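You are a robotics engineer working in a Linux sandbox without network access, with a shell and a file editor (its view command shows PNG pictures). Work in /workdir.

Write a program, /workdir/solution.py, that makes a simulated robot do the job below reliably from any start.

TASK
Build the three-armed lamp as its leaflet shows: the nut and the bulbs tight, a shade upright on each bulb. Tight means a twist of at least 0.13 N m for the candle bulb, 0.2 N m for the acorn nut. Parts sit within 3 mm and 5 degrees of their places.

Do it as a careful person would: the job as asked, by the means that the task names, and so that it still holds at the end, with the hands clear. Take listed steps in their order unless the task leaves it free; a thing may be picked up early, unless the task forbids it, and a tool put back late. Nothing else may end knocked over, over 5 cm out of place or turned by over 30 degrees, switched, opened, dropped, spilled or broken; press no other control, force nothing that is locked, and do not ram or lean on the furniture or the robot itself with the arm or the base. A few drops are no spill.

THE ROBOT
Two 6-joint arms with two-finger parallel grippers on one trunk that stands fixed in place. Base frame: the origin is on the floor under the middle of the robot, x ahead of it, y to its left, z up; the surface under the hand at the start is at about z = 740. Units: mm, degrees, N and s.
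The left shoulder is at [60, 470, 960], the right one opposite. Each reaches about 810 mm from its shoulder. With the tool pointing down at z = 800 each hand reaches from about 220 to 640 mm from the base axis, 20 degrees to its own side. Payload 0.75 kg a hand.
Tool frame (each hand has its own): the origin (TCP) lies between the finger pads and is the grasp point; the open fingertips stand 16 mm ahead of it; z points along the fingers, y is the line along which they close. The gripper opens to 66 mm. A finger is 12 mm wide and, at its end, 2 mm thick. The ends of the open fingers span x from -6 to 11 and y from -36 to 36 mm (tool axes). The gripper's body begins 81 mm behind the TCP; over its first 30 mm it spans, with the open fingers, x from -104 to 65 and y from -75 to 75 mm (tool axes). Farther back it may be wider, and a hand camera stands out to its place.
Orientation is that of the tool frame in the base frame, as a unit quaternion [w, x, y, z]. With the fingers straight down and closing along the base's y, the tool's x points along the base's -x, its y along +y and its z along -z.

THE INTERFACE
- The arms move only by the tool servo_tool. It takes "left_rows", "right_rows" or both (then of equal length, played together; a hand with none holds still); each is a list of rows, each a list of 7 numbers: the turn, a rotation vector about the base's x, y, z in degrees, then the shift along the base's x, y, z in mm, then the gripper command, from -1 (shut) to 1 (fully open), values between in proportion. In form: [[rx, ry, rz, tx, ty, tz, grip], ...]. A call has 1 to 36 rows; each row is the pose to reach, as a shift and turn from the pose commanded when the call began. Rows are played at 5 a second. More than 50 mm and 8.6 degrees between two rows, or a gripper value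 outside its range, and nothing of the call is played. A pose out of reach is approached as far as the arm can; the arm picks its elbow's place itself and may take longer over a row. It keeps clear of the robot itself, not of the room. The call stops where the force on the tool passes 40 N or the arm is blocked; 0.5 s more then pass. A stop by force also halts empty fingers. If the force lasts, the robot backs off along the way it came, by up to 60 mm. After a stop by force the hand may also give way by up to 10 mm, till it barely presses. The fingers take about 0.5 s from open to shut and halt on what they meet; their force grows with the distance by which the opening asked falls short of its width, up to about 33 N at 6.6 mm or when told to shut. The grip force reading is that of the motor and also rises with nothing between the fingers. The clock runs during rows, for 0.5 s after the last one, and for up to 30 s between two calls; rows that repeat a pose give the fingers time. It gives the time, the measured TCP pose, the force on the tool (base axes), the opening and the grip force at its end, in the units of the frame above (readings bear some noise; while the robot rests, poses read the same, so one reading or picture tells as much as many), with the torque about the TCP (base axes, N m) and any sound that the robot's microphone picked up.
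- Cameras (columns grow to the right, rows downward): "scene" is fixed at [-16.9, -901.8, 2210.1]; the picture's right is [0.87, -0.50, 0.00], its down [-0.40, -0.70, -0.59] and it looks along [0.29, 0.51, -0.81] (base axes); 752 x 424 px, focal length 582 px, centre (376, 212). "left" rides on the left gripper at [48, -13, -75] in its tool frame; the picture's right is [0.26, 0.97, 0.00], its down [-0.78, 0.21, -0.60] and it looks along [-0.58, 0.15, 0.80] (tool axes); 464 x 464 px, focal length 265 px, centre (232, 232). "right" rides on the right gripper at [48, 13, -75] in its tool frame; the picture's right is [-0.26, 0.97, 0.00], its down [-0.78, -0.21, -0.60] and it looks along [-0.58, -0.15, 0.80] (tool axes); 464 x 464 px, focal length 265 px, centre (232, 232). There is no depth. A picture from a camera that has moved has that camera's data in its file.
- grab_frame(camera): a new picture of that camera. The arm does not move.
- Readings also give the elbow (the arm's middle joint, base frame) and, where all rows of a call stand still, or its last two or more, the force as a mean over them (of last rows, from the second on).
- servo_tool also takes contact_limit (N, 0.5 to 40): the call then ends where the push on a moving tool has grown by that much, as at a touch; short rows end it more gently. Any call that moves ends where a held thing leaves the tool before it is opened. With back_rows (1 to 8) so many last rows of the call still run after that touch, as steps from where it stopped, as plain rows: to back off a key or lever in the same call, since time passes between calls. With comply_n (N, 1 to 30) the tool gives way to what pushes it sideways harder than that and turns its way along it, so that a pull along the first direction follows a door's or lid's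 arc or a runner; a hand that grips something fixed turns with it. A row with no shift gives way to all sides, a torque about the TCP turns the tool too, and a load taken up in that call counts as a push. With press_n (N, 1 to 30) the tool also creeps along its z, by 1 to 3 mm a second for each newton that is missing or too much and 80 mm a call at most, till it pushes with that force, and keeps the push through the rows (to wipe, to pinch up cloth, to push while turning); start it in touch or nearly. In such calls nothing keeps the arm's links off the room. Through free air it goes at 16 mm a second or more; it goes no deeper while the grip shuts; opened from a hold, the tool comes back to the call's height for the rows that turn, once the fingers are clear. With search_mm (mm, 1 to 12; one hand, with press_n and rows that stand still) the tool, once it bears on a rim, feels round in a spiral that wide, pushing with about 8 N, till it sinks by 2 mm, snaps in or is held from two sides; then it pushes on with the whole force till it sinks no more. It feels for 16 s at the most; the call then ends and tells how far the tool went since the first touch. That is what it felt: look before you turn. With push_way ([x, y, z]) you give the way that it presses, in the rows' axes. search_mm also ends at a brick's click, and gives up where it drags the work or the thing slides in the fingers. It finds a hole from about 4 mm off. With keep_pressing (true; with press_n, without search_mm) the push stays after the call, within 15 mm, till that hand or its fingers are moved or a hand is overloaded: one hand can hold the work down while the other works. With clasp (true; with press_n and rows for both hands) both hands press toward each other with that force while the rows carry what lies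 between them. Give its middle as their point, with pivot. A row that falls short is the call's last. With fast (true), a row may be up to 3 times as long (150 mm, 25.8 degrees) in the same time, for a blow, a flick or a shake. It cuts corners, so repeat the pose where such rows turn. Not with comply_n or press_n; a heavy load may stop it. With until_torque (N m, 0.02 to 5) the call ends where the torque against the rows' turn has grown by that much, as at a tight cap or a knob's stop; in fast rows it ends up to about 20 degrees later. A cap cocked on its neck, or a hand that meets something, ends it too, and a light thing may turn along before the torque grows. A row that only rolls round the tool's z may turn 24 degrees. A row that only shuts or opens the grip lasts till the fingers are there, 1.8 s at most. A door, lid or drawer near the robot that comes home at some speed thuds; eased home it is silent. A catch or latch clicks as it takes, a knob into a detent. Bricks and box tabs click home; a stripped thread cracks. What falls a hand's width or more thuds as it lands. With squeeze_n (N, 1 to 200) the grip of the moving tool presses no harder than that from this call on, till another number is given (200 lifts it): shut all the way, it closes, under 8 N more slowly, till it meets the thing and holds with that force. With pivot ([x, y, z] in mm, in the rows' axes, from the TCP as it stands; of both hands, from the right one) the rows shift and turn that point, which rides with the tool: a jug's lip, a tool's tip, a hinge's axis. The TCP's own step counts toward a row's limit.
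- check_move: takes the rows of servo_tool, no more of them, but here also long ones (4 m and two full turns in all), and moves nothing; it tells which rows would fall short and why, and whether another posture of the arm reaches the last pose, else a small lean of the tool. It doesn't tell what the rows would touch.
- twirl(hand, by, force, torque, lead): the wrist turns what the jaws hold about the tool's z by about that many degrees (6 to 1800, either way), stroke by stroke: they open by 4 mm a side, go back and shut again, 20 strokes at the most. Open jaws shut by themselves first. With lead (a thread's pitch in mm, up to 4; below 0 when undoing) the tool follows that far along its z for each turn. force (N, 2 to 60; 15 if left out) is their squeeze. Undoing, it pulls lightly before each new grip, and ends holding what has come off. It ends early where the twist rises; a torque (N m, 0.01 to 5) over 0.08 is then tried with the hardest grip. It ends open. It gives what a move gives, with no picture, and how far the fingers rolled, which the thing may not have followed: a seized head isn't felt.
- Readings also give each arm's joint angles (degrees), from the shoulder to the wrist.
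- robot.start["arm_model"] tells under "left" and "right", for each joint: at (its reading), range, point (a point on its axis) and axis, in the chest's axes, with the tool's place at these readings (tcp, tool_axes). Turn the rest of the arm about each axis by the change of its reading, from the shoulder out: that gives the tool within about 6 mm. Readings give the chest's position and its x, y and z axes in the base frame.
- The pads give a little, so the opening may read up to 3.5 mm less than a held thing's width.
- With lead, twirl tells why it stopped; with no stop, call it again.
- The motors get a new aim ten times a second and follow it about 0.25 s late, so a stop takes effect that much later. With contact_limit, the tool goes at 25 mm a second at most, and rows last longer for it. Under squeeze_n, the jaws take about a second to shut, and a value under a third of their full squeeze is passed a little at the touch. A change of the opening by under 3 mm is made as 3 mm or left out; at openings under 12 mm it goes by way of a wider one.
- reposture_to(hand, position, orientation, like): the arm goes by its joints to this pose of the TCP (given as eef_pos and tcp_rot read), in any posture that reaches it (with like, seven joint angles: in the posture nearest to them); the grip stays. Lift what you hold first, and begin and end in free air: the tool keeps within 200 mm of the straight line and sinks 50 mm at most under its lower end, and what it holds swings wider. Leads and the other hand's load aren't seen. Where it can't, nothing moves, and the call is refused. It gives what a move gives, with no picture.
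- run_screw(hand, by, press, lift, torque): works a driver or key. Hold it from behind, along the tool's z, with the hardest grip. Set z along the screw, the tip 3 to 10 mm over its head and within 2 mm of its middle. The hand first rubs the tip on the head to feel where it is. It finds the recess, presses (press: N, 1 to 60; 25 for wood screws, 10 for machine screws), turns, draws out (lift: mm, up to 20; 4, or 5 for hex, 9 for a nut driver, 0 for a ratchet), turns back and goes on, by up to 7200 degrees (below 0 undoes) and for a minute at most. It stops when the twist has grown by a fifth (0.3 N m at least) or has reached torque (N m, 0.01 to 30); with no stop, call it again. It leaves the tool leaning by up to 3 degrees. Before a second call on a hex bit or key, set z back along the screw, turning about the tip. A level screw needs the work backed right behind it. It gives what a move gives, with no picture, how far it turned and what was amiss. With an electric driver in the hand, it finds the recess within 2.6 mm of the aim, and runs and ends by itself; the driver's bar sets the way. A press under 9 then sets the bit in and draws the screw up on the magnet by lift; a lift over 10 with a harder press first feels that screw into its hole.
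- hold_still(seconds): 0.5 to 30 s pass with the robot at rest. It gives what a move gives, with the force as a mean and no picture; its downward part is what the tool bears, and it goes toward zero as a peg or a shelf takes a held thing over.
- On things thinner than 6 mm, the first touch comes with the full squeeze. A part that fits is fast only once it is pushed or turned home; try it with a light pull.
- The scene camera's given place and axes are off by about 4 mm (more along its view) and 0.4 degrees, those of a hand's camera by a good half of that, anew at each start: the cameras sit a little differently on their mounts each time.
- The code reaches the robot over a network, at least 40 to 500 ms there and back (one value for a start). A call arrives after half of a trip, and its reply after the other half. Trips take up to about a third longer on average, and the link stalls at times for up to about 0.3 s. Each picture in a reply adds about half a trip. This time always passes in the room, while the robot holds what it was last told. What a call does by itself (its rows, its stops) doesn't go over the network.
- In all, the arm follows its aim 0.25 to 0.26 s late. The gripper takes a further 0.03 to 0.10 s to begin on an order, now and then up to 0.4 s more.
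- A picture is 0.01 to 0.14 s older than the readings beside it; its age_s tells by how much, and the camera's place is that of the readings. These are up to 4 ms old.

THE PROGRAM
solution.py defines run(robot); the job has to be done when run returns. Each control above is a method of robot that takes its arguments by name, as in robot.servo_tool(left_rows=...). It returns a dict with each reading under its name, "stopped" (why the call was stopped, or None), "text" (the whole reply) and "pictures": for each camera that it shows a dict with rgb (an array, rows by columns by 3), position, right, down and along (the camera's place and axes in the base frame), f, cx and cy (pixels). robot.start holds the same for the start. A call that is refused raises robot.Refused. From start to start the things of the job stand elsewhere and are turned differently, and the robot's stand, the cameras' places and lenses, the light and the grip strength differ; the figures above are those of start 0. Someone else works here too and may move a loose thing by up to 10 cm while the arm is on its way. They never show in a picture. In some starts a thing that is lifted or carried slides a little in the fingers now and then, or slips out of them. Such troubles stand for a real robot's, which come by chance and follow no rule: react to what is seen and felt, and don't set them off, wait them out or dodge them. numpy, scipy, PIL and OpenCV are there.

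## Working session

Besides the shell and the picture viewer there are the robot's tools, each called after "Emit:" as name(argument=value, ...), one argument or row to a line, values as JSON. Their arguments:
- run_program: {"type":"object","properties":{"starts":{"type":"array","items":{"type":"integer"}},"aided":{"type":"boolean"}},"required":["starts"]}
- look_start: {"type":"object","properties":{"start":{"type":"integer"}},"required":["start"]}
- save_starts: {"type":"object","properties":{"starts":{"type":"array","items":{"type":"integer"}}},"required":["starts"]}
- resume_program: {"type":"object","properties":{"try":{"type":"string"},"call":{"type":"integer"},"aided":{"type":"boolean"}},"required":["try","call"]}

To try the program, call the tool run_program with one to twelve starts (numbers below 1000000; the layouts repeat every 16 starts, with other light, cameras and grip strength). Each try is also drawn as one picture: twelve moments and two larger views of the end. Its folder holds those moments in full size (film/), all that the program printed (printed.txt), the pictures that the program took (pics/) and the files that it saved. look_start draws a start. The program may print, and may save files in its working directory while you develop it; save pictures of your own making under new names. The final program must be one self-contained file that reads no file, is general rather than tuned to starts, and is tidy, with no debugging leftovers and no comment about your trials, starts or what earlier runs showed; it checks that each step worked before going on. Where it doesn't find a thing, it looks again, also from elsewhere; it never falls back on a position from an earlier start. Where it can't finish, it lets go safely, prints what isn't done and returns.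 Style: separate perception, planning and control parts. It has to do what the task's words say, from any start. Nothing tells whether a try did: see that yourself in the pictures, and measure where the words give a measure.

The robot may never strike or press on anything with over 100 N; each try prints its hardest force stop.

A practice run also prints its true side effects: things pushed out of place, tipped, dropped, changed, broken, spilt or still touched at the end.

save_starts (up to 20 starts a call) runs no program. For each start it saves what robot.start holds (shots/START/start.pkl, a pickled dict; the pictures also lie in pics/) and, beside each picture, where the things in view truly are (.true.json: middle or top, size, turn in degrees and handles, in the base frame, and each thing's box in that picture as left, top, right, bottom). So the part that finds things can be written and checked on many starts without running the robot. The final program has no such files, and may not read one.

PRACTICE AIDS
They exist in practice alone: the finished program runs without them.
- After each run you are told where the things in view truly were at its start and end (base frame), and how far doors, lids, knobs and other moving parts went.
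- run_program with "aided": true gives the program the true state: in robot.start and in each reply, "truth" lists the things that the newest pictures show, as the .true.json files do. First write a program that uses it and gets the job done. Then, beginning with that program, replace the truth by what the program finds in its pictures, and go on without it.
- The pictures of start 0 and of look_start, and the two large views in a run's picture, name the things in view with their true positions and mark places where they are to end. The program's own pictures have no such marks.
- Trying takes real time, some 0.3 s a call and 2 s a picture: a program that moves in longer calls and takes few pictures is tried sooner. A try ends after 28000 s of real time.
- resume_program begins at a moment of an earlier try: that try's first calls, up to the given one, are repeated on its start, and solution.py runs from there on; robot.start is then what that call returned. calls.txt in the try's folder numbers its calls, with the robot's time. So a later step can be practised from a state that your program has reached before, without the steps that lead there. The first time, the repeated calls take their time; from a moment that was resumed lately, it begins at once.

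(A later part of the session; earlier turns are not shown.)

```bash
cd /workdir && cat src/e_fitting.py src/f_finding.py src/m_control.py
```

```text
# ======================================================================================
# Perception: fitting a shape's edges to pictures
# ======================================================================================

SIGHT_STEPS = np.cumsum(np.linspace(1.2, 5.5, 44)) + 0.8


def hidden(points, eye, things):
    """Which points the things hide from the eye."""
    sight = eye - points
    reach = np.minimum(SIGHT_STEPS, norm(sight)[:, None] - 10)
    samples = points[:, None] + unit(sight)[:, None] * reach[..., None]
    blocked = np.zeros(len(points), bool)
    for thing in things:
        along = np.clip(dot(thing.middle - points, unit(sight)), 0, SIGHT_STEPS[-1])
        near = (norm(points + unit(sight) * along[:, None] - thing.middle) < thing.shape.radius) & ~blocked
        if near.any():
            blocked[near] = thing.distance(samples[near], 1).min(1) < -0.35
    return blocked


class Sighting:
    """The edges that a thing should show in one picture, and where the picture has them."""

    def __init__(self, thing, picture, others=(), carrier=np.eye(4)):
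        self.picture, self.carrier = picture, carrier
        placed = Thing(thing.shape, carrier @ thing.T)
        eye = apply(inverse(placed.T), pos(picture.T)[None])[0]
        gap = max(1.5, 4.5 * norm(eye - thing.shape.middle) / picture.focal)
        columns = thing.shape.edges(eye, gap)
        points = apply(placed.T, columns[0])
        keep = picture.sees(points, 6)[1] & (points[:, 2] > TABLE_Z - 3)
        keep[keep] = ~hidden(points[keep], pos(picture.T), [placed, *others])
        self.points, self.tangents, self.outward, self.outline, self.materials = (c[keep] for c in columns)
        self.targets = self.normals = self.strength = None

    def search(self, T, reach):
        """Look across each edge, up to `reach` pixels, for the step in colour that suits it best."""
        picture, T = self.picture, self.carrier @ T
        uv, along, out = (picture.project(apply(T, self.points + d))[0] for d in (0, self.tangents * 0.2, self.outward * 0.2))
        along = unit(along - uv)
        normals = along[:, ::-1] * [1, -1]
        normals *= np.where(dot(normals, out - uv) < 0, -1, 1)[:, None]
        offsets = np.arange(-2 * np.ceil(reach) - 6, 2 * np.ceil(reach) + 7) / 2
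        lines = uv[:, None] + normals[:, None] * offsets[:, None]
        colour = sum(sample(picture.colour, lines + along[:, None] * s) for s in (-1.2, 0, 1.2)) / 3
        slope = norm(np.gradient(colour, axis=1)) * 2
        contrast = norm(np.gradient(np.log(colour + 12), axis=1)) * 2
        own = np.zeros(lines.shape[:2], np.float32)
        for material in np.unique(self.materials):
            rows = self.materials == material
            own[rows] = sample(np.ascontiguousarray(picture.classes[..., material]), lines[rows])
        inner, outer = np.roll(own, 4, 1), np.roll(own, -4, 1)
        score = contrast / (contrast + 0.12) * (0.25 + 0.75 * inner)
        score *= np.where(self.outline[:, None], 1 - 0.45 * outer, 0.8)
        score *= (slope >= np.roll(slope, 1, 1)) & (slope > np.roll(slope, -1, 1)) & (np.abs(offsets) <= reach)
        best = np.clip((score * np.exp(-(offsets / reach) ** 2)).argmax(1), 1, len(offsets) - 2)
        rows = np.arange(len(uv))
        before, peak, after = (slope[rows, best + k] for k in (-1, 0, 1))
        found = offsets[best] + np.clip((after - before) / np.maximum(2 * peak - before - after, 1e-6), -1, 1) / 4
        self.normals, self.targets = normals, dot(uv, normals) + found
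        self.strength = ramp(score[rows, best], 0.08, 0.4)

    def residuals(self, T):
        """Pixel gaps, and how they change as the edge points move."""
        picture = self.picture
        points = apply(self.carrier @ T, self.points)
        uv, depth = picture.project(points)
        slant = dot(self.normals, uv - picture.centre)[:, None]
        gradient = np.hstack([self.normals * picture.focal, -slant]) / np.maximum(depth, 1)[:, None] @ rot(picture.T).T
        return dot(uv, self.normals) - self.targets, gradient, points


class Fit:
    """A fitted pose, with the share of expected edges that were found and the pose's covariance."""

    def __init__(self, T, shares, counts, covariance):
        self.T, self.shares, self.counts, self.covariance = T, np.array(shares), np.array(counts), covariance
        self.share = float(self.shares @ self.counts / max(self.counts.sum(), 1))


def fit_pose(thing, pictures, others=(), slack=(6.0, 6.0), reaches=(10, 6, 3.5, 2, 2), carriers=None):
    """Fit a thing to pictures. `slack` is the doubt in its turn and place: two or six numbers.

    With `carriers`, the thing's pose counts from a frame that stood at these poses for the pictures.
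    """
    slack = np.repeat(slack, 6 // len(slack)) ** -2.0
    carriers = [np.eye(4)] * len(pictures) if carriers is None else carriers
    start, T = thing.T @ pose(thing.shape.middle), thing.T
    sightings, H = [], np.diag(slack)
    for stage, reach in enumerate(reaches):
        if stage % 2 == 0 and (stage < len(reaches) - 1 or not stage):
            sightings = [Sighting(Thing(thing.shape, T), p, others, c) for p, c in zip(pictures, carriers)]
        usable = [s for s in sightings if len(s.points) > 5]
        for sighting in usable:
            sighting.search(T, reach)
        for scale in (reach / 2.5, reach / 4, reach / 4):
            centred = T @ pose(thing.shape.middle)
            H, g = np.diag(slack), slack * difference(centred, start)
            for s in usable:
                gaps, gradient, points = s.residuals(T)
                levers = apply(inverse(s.carrier), points) - pos(centred)
                J = np.einsum("ni,nij->nj", gradient @ rot(s.carrier), motion_jacobian(levers))
                weights = s.strength / (scale ** 2 + gaps ** 2) / 4
                H, g = H + J.T @ (J * weights[:, None]), g + J.T @ (gaps * weights)
            T = nudged(centred, -np.linalg.solve(H, g)) @ pose(-thing.shape.middle)
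    shares = [float(np.mean(s.strength * ramp(np.abs(s.residuals(T)[0]), 1.6, 0.8))) if len(s.points) > 5 else 0.0
              for s in sightings]
    return Fit(T, shares, [len(s.points) for s in sightings], np.linalg.inv(H))


# ======================================================================================
# Perception: finding things anywhere on the table
# ======================================================================================

def sphere_directions(count):
    k = np.arange(count) + 0.5
    return heading(k * 137.5078, np.degrees(np.arcsin(1 - 2 * k / count)))


ANY_AXIS = np.array([np.eye(3)] + [turn_onto(Z, d) for d in sphere_directions(140)])
STANDING = {COLUMN: 120, ARM_RACK: 360, BULB_RACK: 180, SLEEVE_BOARD: 180, LEAFLET: 360}
CORES = {COLUMN: 8.0, ARM_RACK: 8.0, HOLDER_ON_PAN: 26.0}
CELL = 4.0
GRID_CORNER = np.array([160.0, -720.0, TABLE_Z + 2])
GRID_COUNTS = np.array([180, 370, 46])


def cell_centres(cells):
    return GRID_CORNER + cells * CELL


def cells_of(points):
    return np.moveaxis(np.clip((points - GRID_CORNER) / CELL + 0.5, 0, GRID_COUNTS - 1).astype(np.intp), -1, 0)


def gathered(picture, layers, level):
    """Layers of a picture spread over one level of the grid, counting less from afar."""
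    shape = tuple(GRID_COUNTS[:2])
    H, depth = picture.plan_view(cell_centres(Z * level), CELL, shape)
    return flattened(layers, H, shape) * ((depth > 30) * (300 / np.maximum(depth, 250)) ** 2)[..., None]


class Backdrop:
    """The table top's outline and the leaflet that stands on it."""

    def __init__(self, pictures):
        sums = sum(gathered(p, np.dstack([p.classes[..., CLOTH] * ~p.fingers, ~p.fingers]), 0) for p in pictures)
        cloth = sums[..., 0] / (sums[..., 1] + 0.1)
        plain = ndimage.binary_opening(cloth > 0.55, iterations=3)
        labels = ndimage.label(plain)[0]
        cells = np.argwhere(labels == np.bincount(labels[plain]).argmax())
        outline = cv2.boxPoints(cv2.minAreaRect((GRID_CORNER[:2] + cells * CELL).astype(np.float32)))
        self.table = Hull(CLOTH, [(x, y, z) for x, y in outline for z in (0, 2000)])
        self.leaflet = self._find_leaflet(np.minimum(cloth, 0.4), pictures)

    @staticmethod
    def _find_leaflet(cloth, pictures):
        def border(margin):
            corners = np.array([[60, 210 + margin, 0], [-margin, 210 + margin, 0]])
            corners = np.vstack([corners, corners[::-1] * [1, -1, 1]])
            return np.vstack([spread(a, b, 12) for a, b in zip(corners, corners[1:])])

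        places = np.stack(np.meshgrid(np.arange(540, 860, 6), np.arange(-260, 260, 8), TABLE_Z), -1).reshape(-1, 1, 3)
        poses = pose(places, about(Z, np.arange(-24, 25, 2))).reshape(-1, 4, 4).astype(np.float32)
        inside, outside = (cloth[tuple(cells_of(apply(poses, border(margin)))[:2])].mean(1) for margin in (-7, 7))
        guess = Thing(LEAFLET, poses[(outside - inside).argmax()].astype(float))
        return verify(LEAFLET, guess.T, pictures, [])[0]

    def plain(self, picture):
        """The pixels that would show the bare table if nothing but the leaflet stood on it."""
        uv = np.moveaxis(np.mgrid[1.5:picture.size[1]:4, 1.5:picture.size[0]:4][::-1], 0, -1)
        ground = picture.on_level(uv)
        plain = (picture.rays(uv)[..., 2] < -0.1) & (self.table.distance(ground) < -4)
        back = inverse(self.leaflet.T)
        eye, ground = apply(back, pos(picture.T)[None])[0], apply(back, ground)
        plain &= (ground[..., 0] < -4) | (np.abs(ground[..., 1]) > 216)
        facing = heading(180, 30)
        share = dot(eye, facing) / (dot(eye - ground, facing) + 1e-9)
        hit = eye + (ground - eye) * share[..., None]
        plain &= (share < 0) | (share > 1) | (np.abs(hit[..., 1]) > 216) | (hit[..., 2] > 270)
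        return cv2.resize(plain.astype(np.uint8), tuple(picture.size), interpolation=cv2.INTER_NEAREST) > 0


class Votes:
    """For each cell of the space over the table, how far the pictures agree on each material."""

    def __init__(self, pictures, backdrop):
        self.table = backdrop.table
        sums = np.zeros((2, GRID_COUNTS[2], *GRID_COUNTS[:2], 4), np.float32)
        for picture in pictures:
            usable = backdrop.plain(picture) & ~picture.fingers
            layers = np.dstack([picture.classes, usable]) * usable[..., None]
            for total, four in zip(sums, (layers[..., :4].copy(), layers[..., -4:].copy())):
                for level in range(GRID_COUNTS[2]):
                    total[level] += gathered(picture, four, level)
        shares = np.concatenate([sums[0], sums[1, ..., 7 - len(COLOURS):-1]], -1) / (sums[1, ..., -1:] + 0.4)
        shares = shares.transpose(3, 1, 2, 0)
        self.values = np.ascontiguousarray(np.maximum(shares[:CLOTH] - 1.5 * shares[CLOTH], -0.4))

    def erase(self, thing):
        """Take the votes away that a known thing accounts for."""
        corners = apply(thing.T, thing.shape.points)
        low, high = cells_of(corners.min(0) - 12), cells_of(corners.max(0) + 16)
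        cells = np.moveaxis(np.mgrid[low[0]:high[0], low[1]:high[1], low[2]:high[2]], 0, -1)
        gaps = thing.distance(cell_centres(cells), 20)
        region = self.values[:, low[0]:high[0], low[1]:high[1], low[2]:high[2]]
        region[:, gaps < -1] = -0.4
        for material in np.unique(thing.shape.materials):
            region[material][gaps < 4] = np.minimum(region[material][gaps < 4], 0)

    def scorer(self, shape, count):
        """A function that rates poses of the shape: its material inside its skin, and none just outside."""
        rays = shape.points[:, None] + shape.normals[:, None] * np.arange(4, 60, 3)[:, None]
        exposed = np.nonzero(shape.distance(rays).min(1) > 1)[0]
        picked = exposed[np.linspace(0, len(exposed) - 1, min(count, len(exposed))).astype(int)]
        points, normals, materials = shape.points[picked], shape.normals[picked], shape.materials[picked]
        skin = np.vstack([points - normals * 1.5, points + normals * (5 + shape.radius / 15)]).astype(np.float32)

        def rate(poses):
            placed = apply(poses.astype(np.float32), skin)
            inside, outside = np.split(self.values[(np.tile(materials, 2), *cells_of(placed))], 2, -1)
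            heights, beyond = np.split(placed[..., 2] - TABLE_Z, 2, -1)
            inside = np.where(heights < -2, -0.4, inside)
            return inside.mean(-1) - 0.5 * (np.maximum(outside, 0) * (beyond > 0)).mean(-1)
        return lambda poses: np.concatenate([rate(poses[k:k + 8000]) for k in range(0, len(poses), 8000)])

    def guesses(self, shape, count):
        """The best few poses for a shape, well apart, with their scores."""
        standing, core = shape in STANDING, Z * CORES.get(shape, shape.middle[2])
        values = self.values[DARK if shape is HOLDER_ON_PAN else np.bincount(shape.materials).argmax()]
        stride = 2 if shape.radius < 50 else 3
        cells = np.argwhere(values[::stride, ::stride, ::1 if standing else 2] > 0.15) * [stride, stride, 2 - standing]
        cells = cells[(self.table.distance(cell_centres(cells)) < 12) & ((cells[:, 2] == core[2] // CELL) | (not standing))]
        seeds = cell_centres(cells[np.argsort(-values[tuple(cells.T)])[:3000]])
        if not len(seeds):
            return []
        if standing:
            seeds[:, 2] = TABLE_Z + core[2]
        turns = about(Z, np.arange(0, STANDING[shape], 7.5)) if standing else ANY_AXIS
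        poses = pose(seeds[:, None] - turns @ core, turns).reshape(-1, 4, 4)
        poses = poses[np.argsort(-self.scorer(shape, 60 if standing else 30)(poses))[:15000]]
        rate, found = self.scorer(shape, 200), []
        poses = poses[np.argsort(-rate(poses))]
        while len(poses) and len(found) < count:
            found.append(climb(poses[0], shape, rate, standing))
            near = norm(apply(poses, core[None])[:, 0] - apply(poses[0], core[None])) < max(16, 0.45 * shape.radius)
            alike = angle_between(poses[:, :3, 0 if standing else 2], poses[0, :3, 0 if standing else 2]) < 55
            poses = poses[~(near & alike)]
        return found


def climb(T, shape, rate, standing):
    """Improve a pose by ever smaller random steps; returns it with its score."""
    random = np.random.default_rng(0)
    free = np.array([0, 0, 1, 1, 1, 0]) * 0.6 if standing else np.ones(6)
    centred = T @ pose(shape.middle)
    for size in (1.0, 0.7, 0.5, 0.3):
        steps = random.normal(size=(120, 6)) * [9, 9, 9, 4, 4, 4] * free * size
        steps[0] = 0
        scores = rate(nudged(centred, steps) @ pose(-shape.middle))
        centred = nudged(centred, steps[np.argsort(-scores)[:6]].mean(0))
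    T = centred @ pose(-shape.middle)
    return T, float(rate(T[None])[0])


def best_views(thing, pictures, count=6):
    """The pictures that show a thing largest, from different sides."""
    points = apply(thing.T, thing.shape.points[:40])
    sights = np.array([thing.middle - pos(picture.T) for picture in pictures])
    worth = np.array([picture.sees(points)[1].mean() for picture in pictures]) * (150 / np.maximum(norm(sights), 100)) ** 1.5
    chosen = []
    while len(chosen) < count and worth.max() > 0.03:
        chosen.append(worth.argmax())
        worth = worth * ramp(angle_between(sights, sights[chosen[-1]]), -15, 45)
        worth[chosen] = 0
    return [pictures[k] for k in chosen]


def colour_match(thing, pictures, others=()):
    """The share of a thing's visible surface that has its material's colour in the pictures."""
    total = count = 0.0
    points, normals = apply(thing.T, thing.shape.points[:150]), thing.shape.normals[:150] @ rot(thing.T).T
    for picture in pictures:
        pixels, seen = picture.sees(points)
        seen &= dot(unit(pos(picture.T) - points), normals) > 0.35
        seen[seen] = ~hidden(points[seen], pos(picture.T), [thing, *others])
        total += picture.classes[pixels[seen, 1], pixels[seen, 0], thing.shape.materials[:150][seen]].sum()
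        count += seen.sum()
    return total / max(count, 8)


def verify(shape, T, pictures, others):
    """Fit a guess to the pictures; returns the thing and how well it suits them."""
    thing = Thing(shape, T)
    views = best_views(thing, pictures)
    slack = (0.3, 0.3, 8, 8, 8, 0.6) if shape in STANDING else (12, 6)
    fit = fit_pose(thing, views, others, slack, reaches=(9, 6, 4, 3, 2, 2))
    thing = Thing(shape, fit.T)
    return thing, fit.share * np.sqrt(colour_match(thing, views, others)) * ramp(fit.counts.sum(), 10, 50)


def overlap(a, b):
    """The share of a's surface that lies in or on b."""
    return float((b.distance(apply(a.T, a.shape.points), 5) < 1).mean())


def find(shape, count, votes, pictures, known):
    """Up to `count` things of a shape, other than the known ones."""
    if shape is ARM:
        rate, guesses = votes.scorer(ARM, 250), []
        for T, score in votes.guesses(HOLDER_ON_PAN, 6 + 5 * count):
            poses = T @ pose(R=about(Z, np.arange(0, 360, 8))) @ inverse(HOLDER)
            guesses.append(climb(poses[rate(poses).argmax()], ARM, rate, False))
    else:
        guesses = votes.guesses(shape, 4 + 5 * count)
    found = []
    for T, score in sorted(guesses, key=lambda pair: -pair[1]):
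        sure = [thing for thing, quality in found if quality > 0.6]
        if score > 0.05 and len(sure) < count and all(overlap(Thing(shape, T), thing) < 0.2 for thing in sure):
            found.append(verify(shape, T, pictures, known + sure))
    things = []
    for thing, quality in sorted(found, key=lambda pair: -pair[1]):
        if quality > 0.33 and len(things) < count and all(overlap(thing, other) < 0.3 for other in known + things):
            thing.quality = quality
            things.append(thing)
            votes.erase(thing)
    return things


# ======================================================================================
# Control: one arm
# ======================================================================================

class Mishap(Exception):
    """A step did not go as planned; the job looks again and retries."""


class Arm:
    """Moves one arm and keeps track of where it is, what it was told and what it holds."""

    FRICTION = np.array([0.55, 0.7, 0.55, 0.5, 0.35, 0.5])
    WIDEST_LAG = np.array([1.6, 3.0, 2.6, 3.5, 3.5, 2.0])
    OPEN = 66.0

    def __init__(self, robot, hand):
        self.robot, self.hand = robot, hand
        self.kinematics = Kinematics(hand)
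        self.camera = Camera(hand, self.kinematics)
        self.joints = self.opening = self.reply = self.load = None
        self.grip = 1.0
        self.read(robot.start)
        self.command, self.slack = self.joints.copy(), np.zeros(6)

    def read(self, reply):
        w, x, y, z = reply[self.hand + "_tcp_rot"]
        told = pose(reply[self.hand + "_eef_pos"], Rotation.from_quat([x, y, z, w]).as_matrix())
        coarse = np.delete(reply[self.hand + "_joint angles"], 2)
        fine = self.kinematics.solve(told, true=False)
        self.joints = fine if np.abs(fine - coarse).max() < 2 else coarse
        self.opening, self.reply = reply[self.hand + "_grip_width"], reply

    @property
    def tool(self):
        return self.kinematics.tool(self.joints)

    @property
    def carried(self):
        return Thing(self.load.shape, self.tool @ self.load.T)

    def rows(self, commands):
        told = self.kinematics.tool(np.vstack([self.command, commands]), true=False)
        return [[*map(float, step), self.grip] for step in difference(told[1:], told[0])]

    def account(self, command, reply):
        """Take in a reply: the new readings, and how much of the joints' friction is taken up."""
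        before = self.joints
        self.read(reply)
        if reply["stopped"] or "out of reach" in reply["text"]:
            self.command, self.slack = self.joints.copy(), np.zeros(6)
            return
        moved = self.joints - before
        slack = np.clip(self.slack + command - self.command - moved, -self.FRICTION, self.FRICTION)
        self.slack = np.where(np.abs(moved) > 0.25, np.sign(moved) * self.FRICTION, slack)
        self.command = command

    def play(self, commands, **options):
        """Send joint commands as rows; returns why the arm stopped early, if it did."""
        for k in range(0, len(commands), 36):
            piece = np.array(commands[k:k + 36])
            reply = self.robot.servo_tool(**{self.hand + "_rows": self.rows(piece)}, **options)
            self.account(piece[-1], reply)
            if reply["stopped"] or "out of reach" in reply["text"]:
                return reply["stopped"] or "out of reach"
        return None

    def paced(self, waypoints, pace=1.0):
        """Commands along joint waypoints, one for each row, easing in and out."""
        lines = [np.linspace(a, b, 41)[1:] for a, b in zip([self.command, *waypoints], waypoints)]
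        dense = np.vstack([self.command, *lines])
        told = self.kinematics.tool(dense, true=False)
        steps = difference(told[1:], told[:-1])
        cost = np.maximum.reduce([norm(steps[:, :3]) / 8.0, norm(steps[:, 3:]) / 42, np.abs(np.diff(dense, axis=0)).max(1) / 11])
        along = np.concatenate([[0], np.cumsum(cost / pace + 1e-9)])
        weights = np.concatenate([[0.5], np.ones(int(along[-1])), [0.6, 0.25]])
        marks = np.cumsum(weights) / weights.sum() * along[-1]
        return np.stack([np.interp(marks, along, joint) for joint in dense.T], 1)

    def follow(self, waypoints, pace=1.0):
        stopped = self.play(self.paced(waypoints, pace))
        if stopped:
            raise Mishap(f"the {self.hand} arm was stopped on its way: {stopped}")
        self.rest()

    def rest(self):
        """Wait until the arm has caught up with its command."""
        for _ in range(4):
            if (np.abs(self.command - self.joints) < self.WIDEST_LAG).all():
                return
            self.play([self.command])
        self.command = self.joints.copy()


def move_together(arms, goals):
    """Both arms go straight to their joint goals at the same time."""
    plans = [arm.paced([goal]) for arm, goal in zip(arms, goals)]
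    count = max(map(len, plans)) + 1
    plans = [plan[np.minimum(np.arange(count), len(plan) - 1)] for plan in plans]
    for k in range(0, count, 36):
        pieces = [plan[k:k + 36] for plan in plans]
        reply = arms[0].robot.servo_tool(**{arm.hand + "_rows": arm.rows(piece) for arm, piece in zip(arms, pieces)})
        for arm, piece in zip(arms, pieces):
            arm.account(piece[-1], reply)
        if reply["stopped"] or "out of reach" in reply["text"]:
            break
    for arm in arms:
        arm.rest()
```

```bash
cd /workdir && cat dev/dv.py dev/det.py dev/e4.py dev/cal6.py build.sh par.sh; ls; ls shots | head -30; ls runs/006_start0
```

```text
import sys;sys.path.insert(0,'/workdir')
from lib import *
import lib,pickle,time
from scipy.spatial import cKDTree
np.set_printoptions(precision=2,suppress=True,linewidth=170)
def load(run):
    L=pickle.load(open(f'/workdir/runs/{run}/log.pkl','rb'));Ts,vals=pickle.load(open(f'/workdir/runs/{run}/cal.pkl','rb'))
    cams={h:Camera(h,Kinematics(h)) for h in HANDS};c=Calibration(cams);c.values=vals;c._adopt()
    P=[Picture(cams[l['hand']],l['pic'],l['q'],l.get('opening',66)) for l in L]
    for p,T in zip(P,Ts):p.T=T
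    return L,P
def plane(p,T,x0,x1,z0,z1,s=4,grid=10):
    xs=np.arange(x0,x1,1/s);zs=np.arange(z1,z0,-1/s);xx,zz=np.meshgrid(xs,zs)
    uv=p.project(apply(T,np.stack([xx,0*xx,zz],-1).reshape(-1,3)))[0].reshape(*xx.shape,2).astype(np.float32)
    im=cv2.remap(p.rgb,uv[...,0],uv[...,1],cv2.INTER_CUBIC)
    for x in range(int(np.ceil(x0/grid))*grid,int(x1),grid):
        im[::4,int((x-x0)*s)]=(0,255,255);cv2.putText(im,str(x),(int((x-x0)*s)-6,10),0,0.35,(0,255,0))
    for z in range(int(np.floor(z1/grid))*grid,int(z0),-grid):
        im[int((z1-z)*s),::4]=(0,255,255);cv2.putText(im,str(z),(0,int((z1-z)*s)+4),0,0.35,(0,255,0))
    return im
def facing(p,c):
    d=unit((np.array(c)-pos(p.T))*[1,1,0]);return pose(c,frame(Z,d))
def sheet(ims,cols,out='/workdir/v/a.png'):
    h=max(i.shape[0] for i in ims);w=max(i.shape[1] for i in ims);W=np.zeros((((len(ims)+cols-1)//cols)*h,cols*w,3),np.uint8)
    for k,i in enumerate(ims):W[(k//cols)*h:(k//cols)*h+i.shape[0],(k%cols)*w:(k%cols)*w+i.shape[1]]=i
    cv2.imwrite(out,W[...,::-1])
def overlay(p,things,size=400,focus=None,radius=None,others=(),label=''):
    focus=things[0].middle if focus is None else focus;radius=radius or things[0].shape.radius
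    c,d=p.project(np.array(focus));h=np.clip(radius/max(d,20)*p.focal*1.1,15,232);s=-size/2/h
    M=np.array([[s,0,size/2-s*c[0]],[0,s,size/2-s*c[1]]]);im=cv2.warpAffine(p.rgb,M,(size,size),flags=cv2.INTER_CUBIC)
    for t in things:
        S=Sighting(t,p,[o for o in [*things,*others] if o is not t])
        if len(S.points)<2:continue
        S.search(t.T,2);r=S.residuals(t.T)[0];ok=(abs(r)<1)&(S.strength>0.4)
        for (u,v),k in zip(p.project(apply(t.T,S.points))[0]*s+M[:,2],ok):cv2.circle(im,(int(u*8),int(v*8)),9,(0,255,0) if k else (255,0,0),-1,cv2.LINE_AA,3)
    cv2.putText(im,label,(2,12),0,0.45,(255,255,0))
    return im
def fit_shape(make,par,insts,reaches=(5,3,2,1.5,1.5),sig=3.0,fixed=()):
    """insts: list of [T, pictures, slack6]"""
    names=[k for k in par if k not in fixed];p0=dict(par);n=len(names)
    for reach in reaches:
        sh=make(**par);var=[make(**{**par,k:par[k]+0.01}) for k in names];N=n+6*len(insts)
        rows=[]
        for a,(T,pics,slack) in enumerate(insts):
            for p in pics:
                S=Sighting(Thing(sh,T),p)
                if len(S.points)<6:continue
                S.search(T,reach);r,gr,pts=S.residuals(T);J=np.zeros((len(r),N))
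                J[:,n+6*a:n+6*a+6]=np.einsum('ni,nij->nj',gr,motion_jacobian(pts-pos(T)))
                eye=apply(inverse(T),pos(p.T)[None])[0];gap=max(1.5,4.5*norm(eye-sh.middle)/p.focal)
                for k,v in enumerate(var):
                    q=v.edges(eye,gap)[0];d,i=cKDTree(q).query(S.points);dv=(q[i]-S.points)*(d<0.1)[:,None]/0.01
                    J[:,k]=dot(gr,dv@rot(T).T)
                rows.append((J,r,S.strength))
        J,r,st=(np.concatenate(x) for x in zip(*rows));x=np.zeros(N)
        pw=np.r_[np.full(n,sig**-2.),np.concatenate([np.array(i[2],float)**-2 for i in insts])]
        off=np.r_[[par[k]-p0[k] for k in names],np.zeros(N-n)]
        for it in range(6):
            e=r+J@x;w=st/((reach/3.5)**2+e**2)/4;H=J.T@(J*w[:,None])+np.diag(pw);x=x-np.linalg.solve(H,J.T@(w*e)+pw*(x+off))
        for k,name in enumerate(names):par[name]+=x[k]
        for a,i in enumerate(insts):i[0]=nudged(i[0],x[n+6*a:n+6*a+6])
    sd=np.sqrt(np.diag(np.linalg.inv(H)))
    print(', '.join(f'{k}={par[k]:.2f}({s:.2f})' for k,s in zip(names,sd)),'inl',round(float(np.mean((abs(e)<1)*st)),2))
    for i in insts:print('  ',pos(i[0]),turn_vector(rot(i[0])))
    return make(**par)
import inspect
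defs=lambda f:{k:float(v.default) for k,v in inspect.signature(f).parameters.items()}
def near_pics(P,c,dmax=230,n=12):
    o=[(norm(pos(p.T)-c),i) for i,p in enumerate(P) if p.sees(np.array([c],float),40)[1][0] and norm(pos(p.T)-c)<dmax]
    return [i for d,i in sorted(o)[:n]]
def truth_of(n):
    import json,glob
    out=[]
    for f in glob.glob(f'/workdir/shots/{n%16}/pics/*.true.json')+glob.glob(f'/workdir/runs/006_start{n%16}/pics/*.true.json')+glob.glob(f'/workdir/runs/007_start{n%16}/pics/*.true.json'):
        for t in json.load(open(f))['things']:
            if not any(t['name']==o['name'] and norm(np.subtract(t['centre'],o['centre']))<15 for o in out):out.append(t)
    return out
PAL=np.array([[255,200,0],[0,0,255],[255,255,255],[255,0,0],[140,90,40],[0,90,0]],np.float32)
def classview(p):
    im=np.clip(p.classes@PAL,0,255).astype(np.uint8);im[p.fingers]//=3;return im
from dev.dv import *
NAMES={'column':'lamp column','arm':'lamp arm','cover':'column cover','nut':'acorn nut','sleeve':'candle sleeve','bulb':'candle bulb','shade':'small red shade'}
ORDER=[(LEAFLET,1),(COLUMN,1),(SHADE,3),(ARM_RACK,1),(BULB_RACK,1),(SLEEVE_BOARD,1),(ARM,3),(COVER,1),(BULB,3),(SLEEVE,3),(NUT,1)]
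SH={s.name:s for s,_ in ORDER}
def things_of(r):return [Thing(SH[n],T) for n,T in pickle.load(open(f'/workdir/runs/{r}/things.pkl','rb'))]
if __name__=='__main__':
  for r in sys.argv[1:]:
    L,P=load(r);t=time.time();BD=Backdrop(P);V=Votes(P,BD);t1=time.time()-t;known=[BD.leaflet];tr=truth_of(int(r.split('start')[1]));out=[];A=[];B=[]
    for sh,n in ORDER[1:]:
        f=find(sh,n,V,P,known);known+=f;s=sh.name[:3]+':'
        for th in f:
            c=[x['centre'] for x in tr if x['name']==NAMES.get(sh.name,sh.name)];d=min([norm(np.array(x)-th.middle) for x in c],default=-1)
            s+=f' {th.quality:.2f}'+(f'/{d:.0f}!' if d>12 else '')
            if 0<=d<12:A.append(th.middle);B.append(min(c,key=lambda x:norm(np.array(x)-th.middle)))
        out.append(s+(' MISSING' if len(f)<n else ''))
    E=np.array(A)-B
    print(r[9:],f'{t1:.0f}/{time.time()-t:.0f}s',pos(BD.leaflet.T).round(),' '.join(out),flush=True)
    pickle.dump([(k.shape.name,k.T) for k in known],open(f'runs/{r}/things.pkl','wb'))

import pickle,time
np.set_printoptions(precision=2,suppress=True,linewidth=170)
SURVEY=np.array([[35, 15, 83, 35, 81, 14], [42, 5, 99, 14, 68, 74], [38, 33, 63, -23, 49, 156], [5, 42, 47, 31, 77, 157], [-19, 32, 58, 27, 81, 147], [-29, 32, 76, 67, 86, 45], [40, -18, 120, -19, 90, -47], [8, -26, 138, -21, 69, -84]],float)
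def run(robot):
    t0=time.time();arms=[Arm(robot,h) for h in HANDS];log=[]
    for q in SURVEY:
        move_together(arms,[q,q]);print(arms[0].reply['clock'],arms[0].joints-q,arms[1].joints-q,[l for l in arms[0].reply['text'].split('\n') if 'reach' in l])
        for a in arms:
            o=robot.grab_frame(camera=a.hand);log.append(dict(hand=a.hand,pic=o['pictures'][a.hand],q=a.joints,truth=o.get('truth')))
    o=robot.grab_frame(camera='scene')
    pickle.dump(log,open('log.pkl','wb'));pickle.dump(o,open('scene.pkl','wb'))
    probe(robot,arms[0]);print("time",time.time()-t0)
def probe(robot,a):
    if abs(robot.start['left_eef_pos'][0]-369.7)>1:return
    f=open('probe.txt','w');T0=a.kinematics.tool(a.command,False);DOWN=np.diag([-1.,1,-1])
    for y in(-60,0,120,250):
      for yaw in(0,90):
        for z in(765,850):
            R=about(Z,yaw-20)@DOWN;Ts=[pose([350,y,950],R)]+[pose([x,y,z],R) for x in range(350,60,-15)]
            o=robot.check_move(left_rows=[[*map(float,difference(T,T0)),1] for T in Ts]);print(y,yaw,z,o['text'][:700],file=f)
from dev.dv import *
for r in sys.argv[1:]:
    L=pickle.load(open(f'runs/{r}/log.pkl','rb'))
    cams={h:Camera(h,Kinematics(h)) for h in HANDS}
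    P=[Picture(cams[l['hand']],l['pic'],l['q'],66) for l in L]
    c=Calibration(cams);t=time.time();c.solve(P)
    E=np.array([difference(p.T,p.camera.place(p.joints)) for p in P])
    print(r,round(time.time()-t,1),c.values[:,:6].ravel(),'rms',np.sqrt((E**2).mean(0)),'patches',min(len(Grain.of(p,1.5).matches(c.grain,3)) for p in P))
    pickle.dump(([p.T for p in P],c.values),open(f'runs/{r}/cal.pkl','wb'))
print(c.doubt)
#!/bin/bash
# build.sh [extra dev file]  -> solution.py ; lib.py always holds the sources alone
cd /workdir; cat src/[a-z]_*.py > lib.py; cat lib.py "$@" > solution.py
#!/bin/bash
# par.sh module : run a dev module on the 12 survey runs in two processes
export OMP_NUM_THREADS=1 OPENBLAS_NUM_THREADS=1; python -m dev.$1 006_start{0,1,2,3,5,6} > /tmp/a 2>&1 & python -m dev.$1 006_start{7,8,9,10,11,12} >/tmp/b 2>&1; wait; cat /tmp/a /tmp/b
build.sh
dev
e1.py
e2.py
fitk.py
kin.py
lib.py
m.py
ml.py
par.sh
pics
runs
sfm.py
shots
solution.py
src
start0
t.py
tt.py
u.py
v
xlib.py
z.py
0
1
10
11
12
13
14
15
2
3
4
5
6
7
8
9
cal.pkl
calls.txt
film
film.png
log.pkl
pics
printed.txt
probe.txt
scene.pkl
solution.py
things.pkl
```

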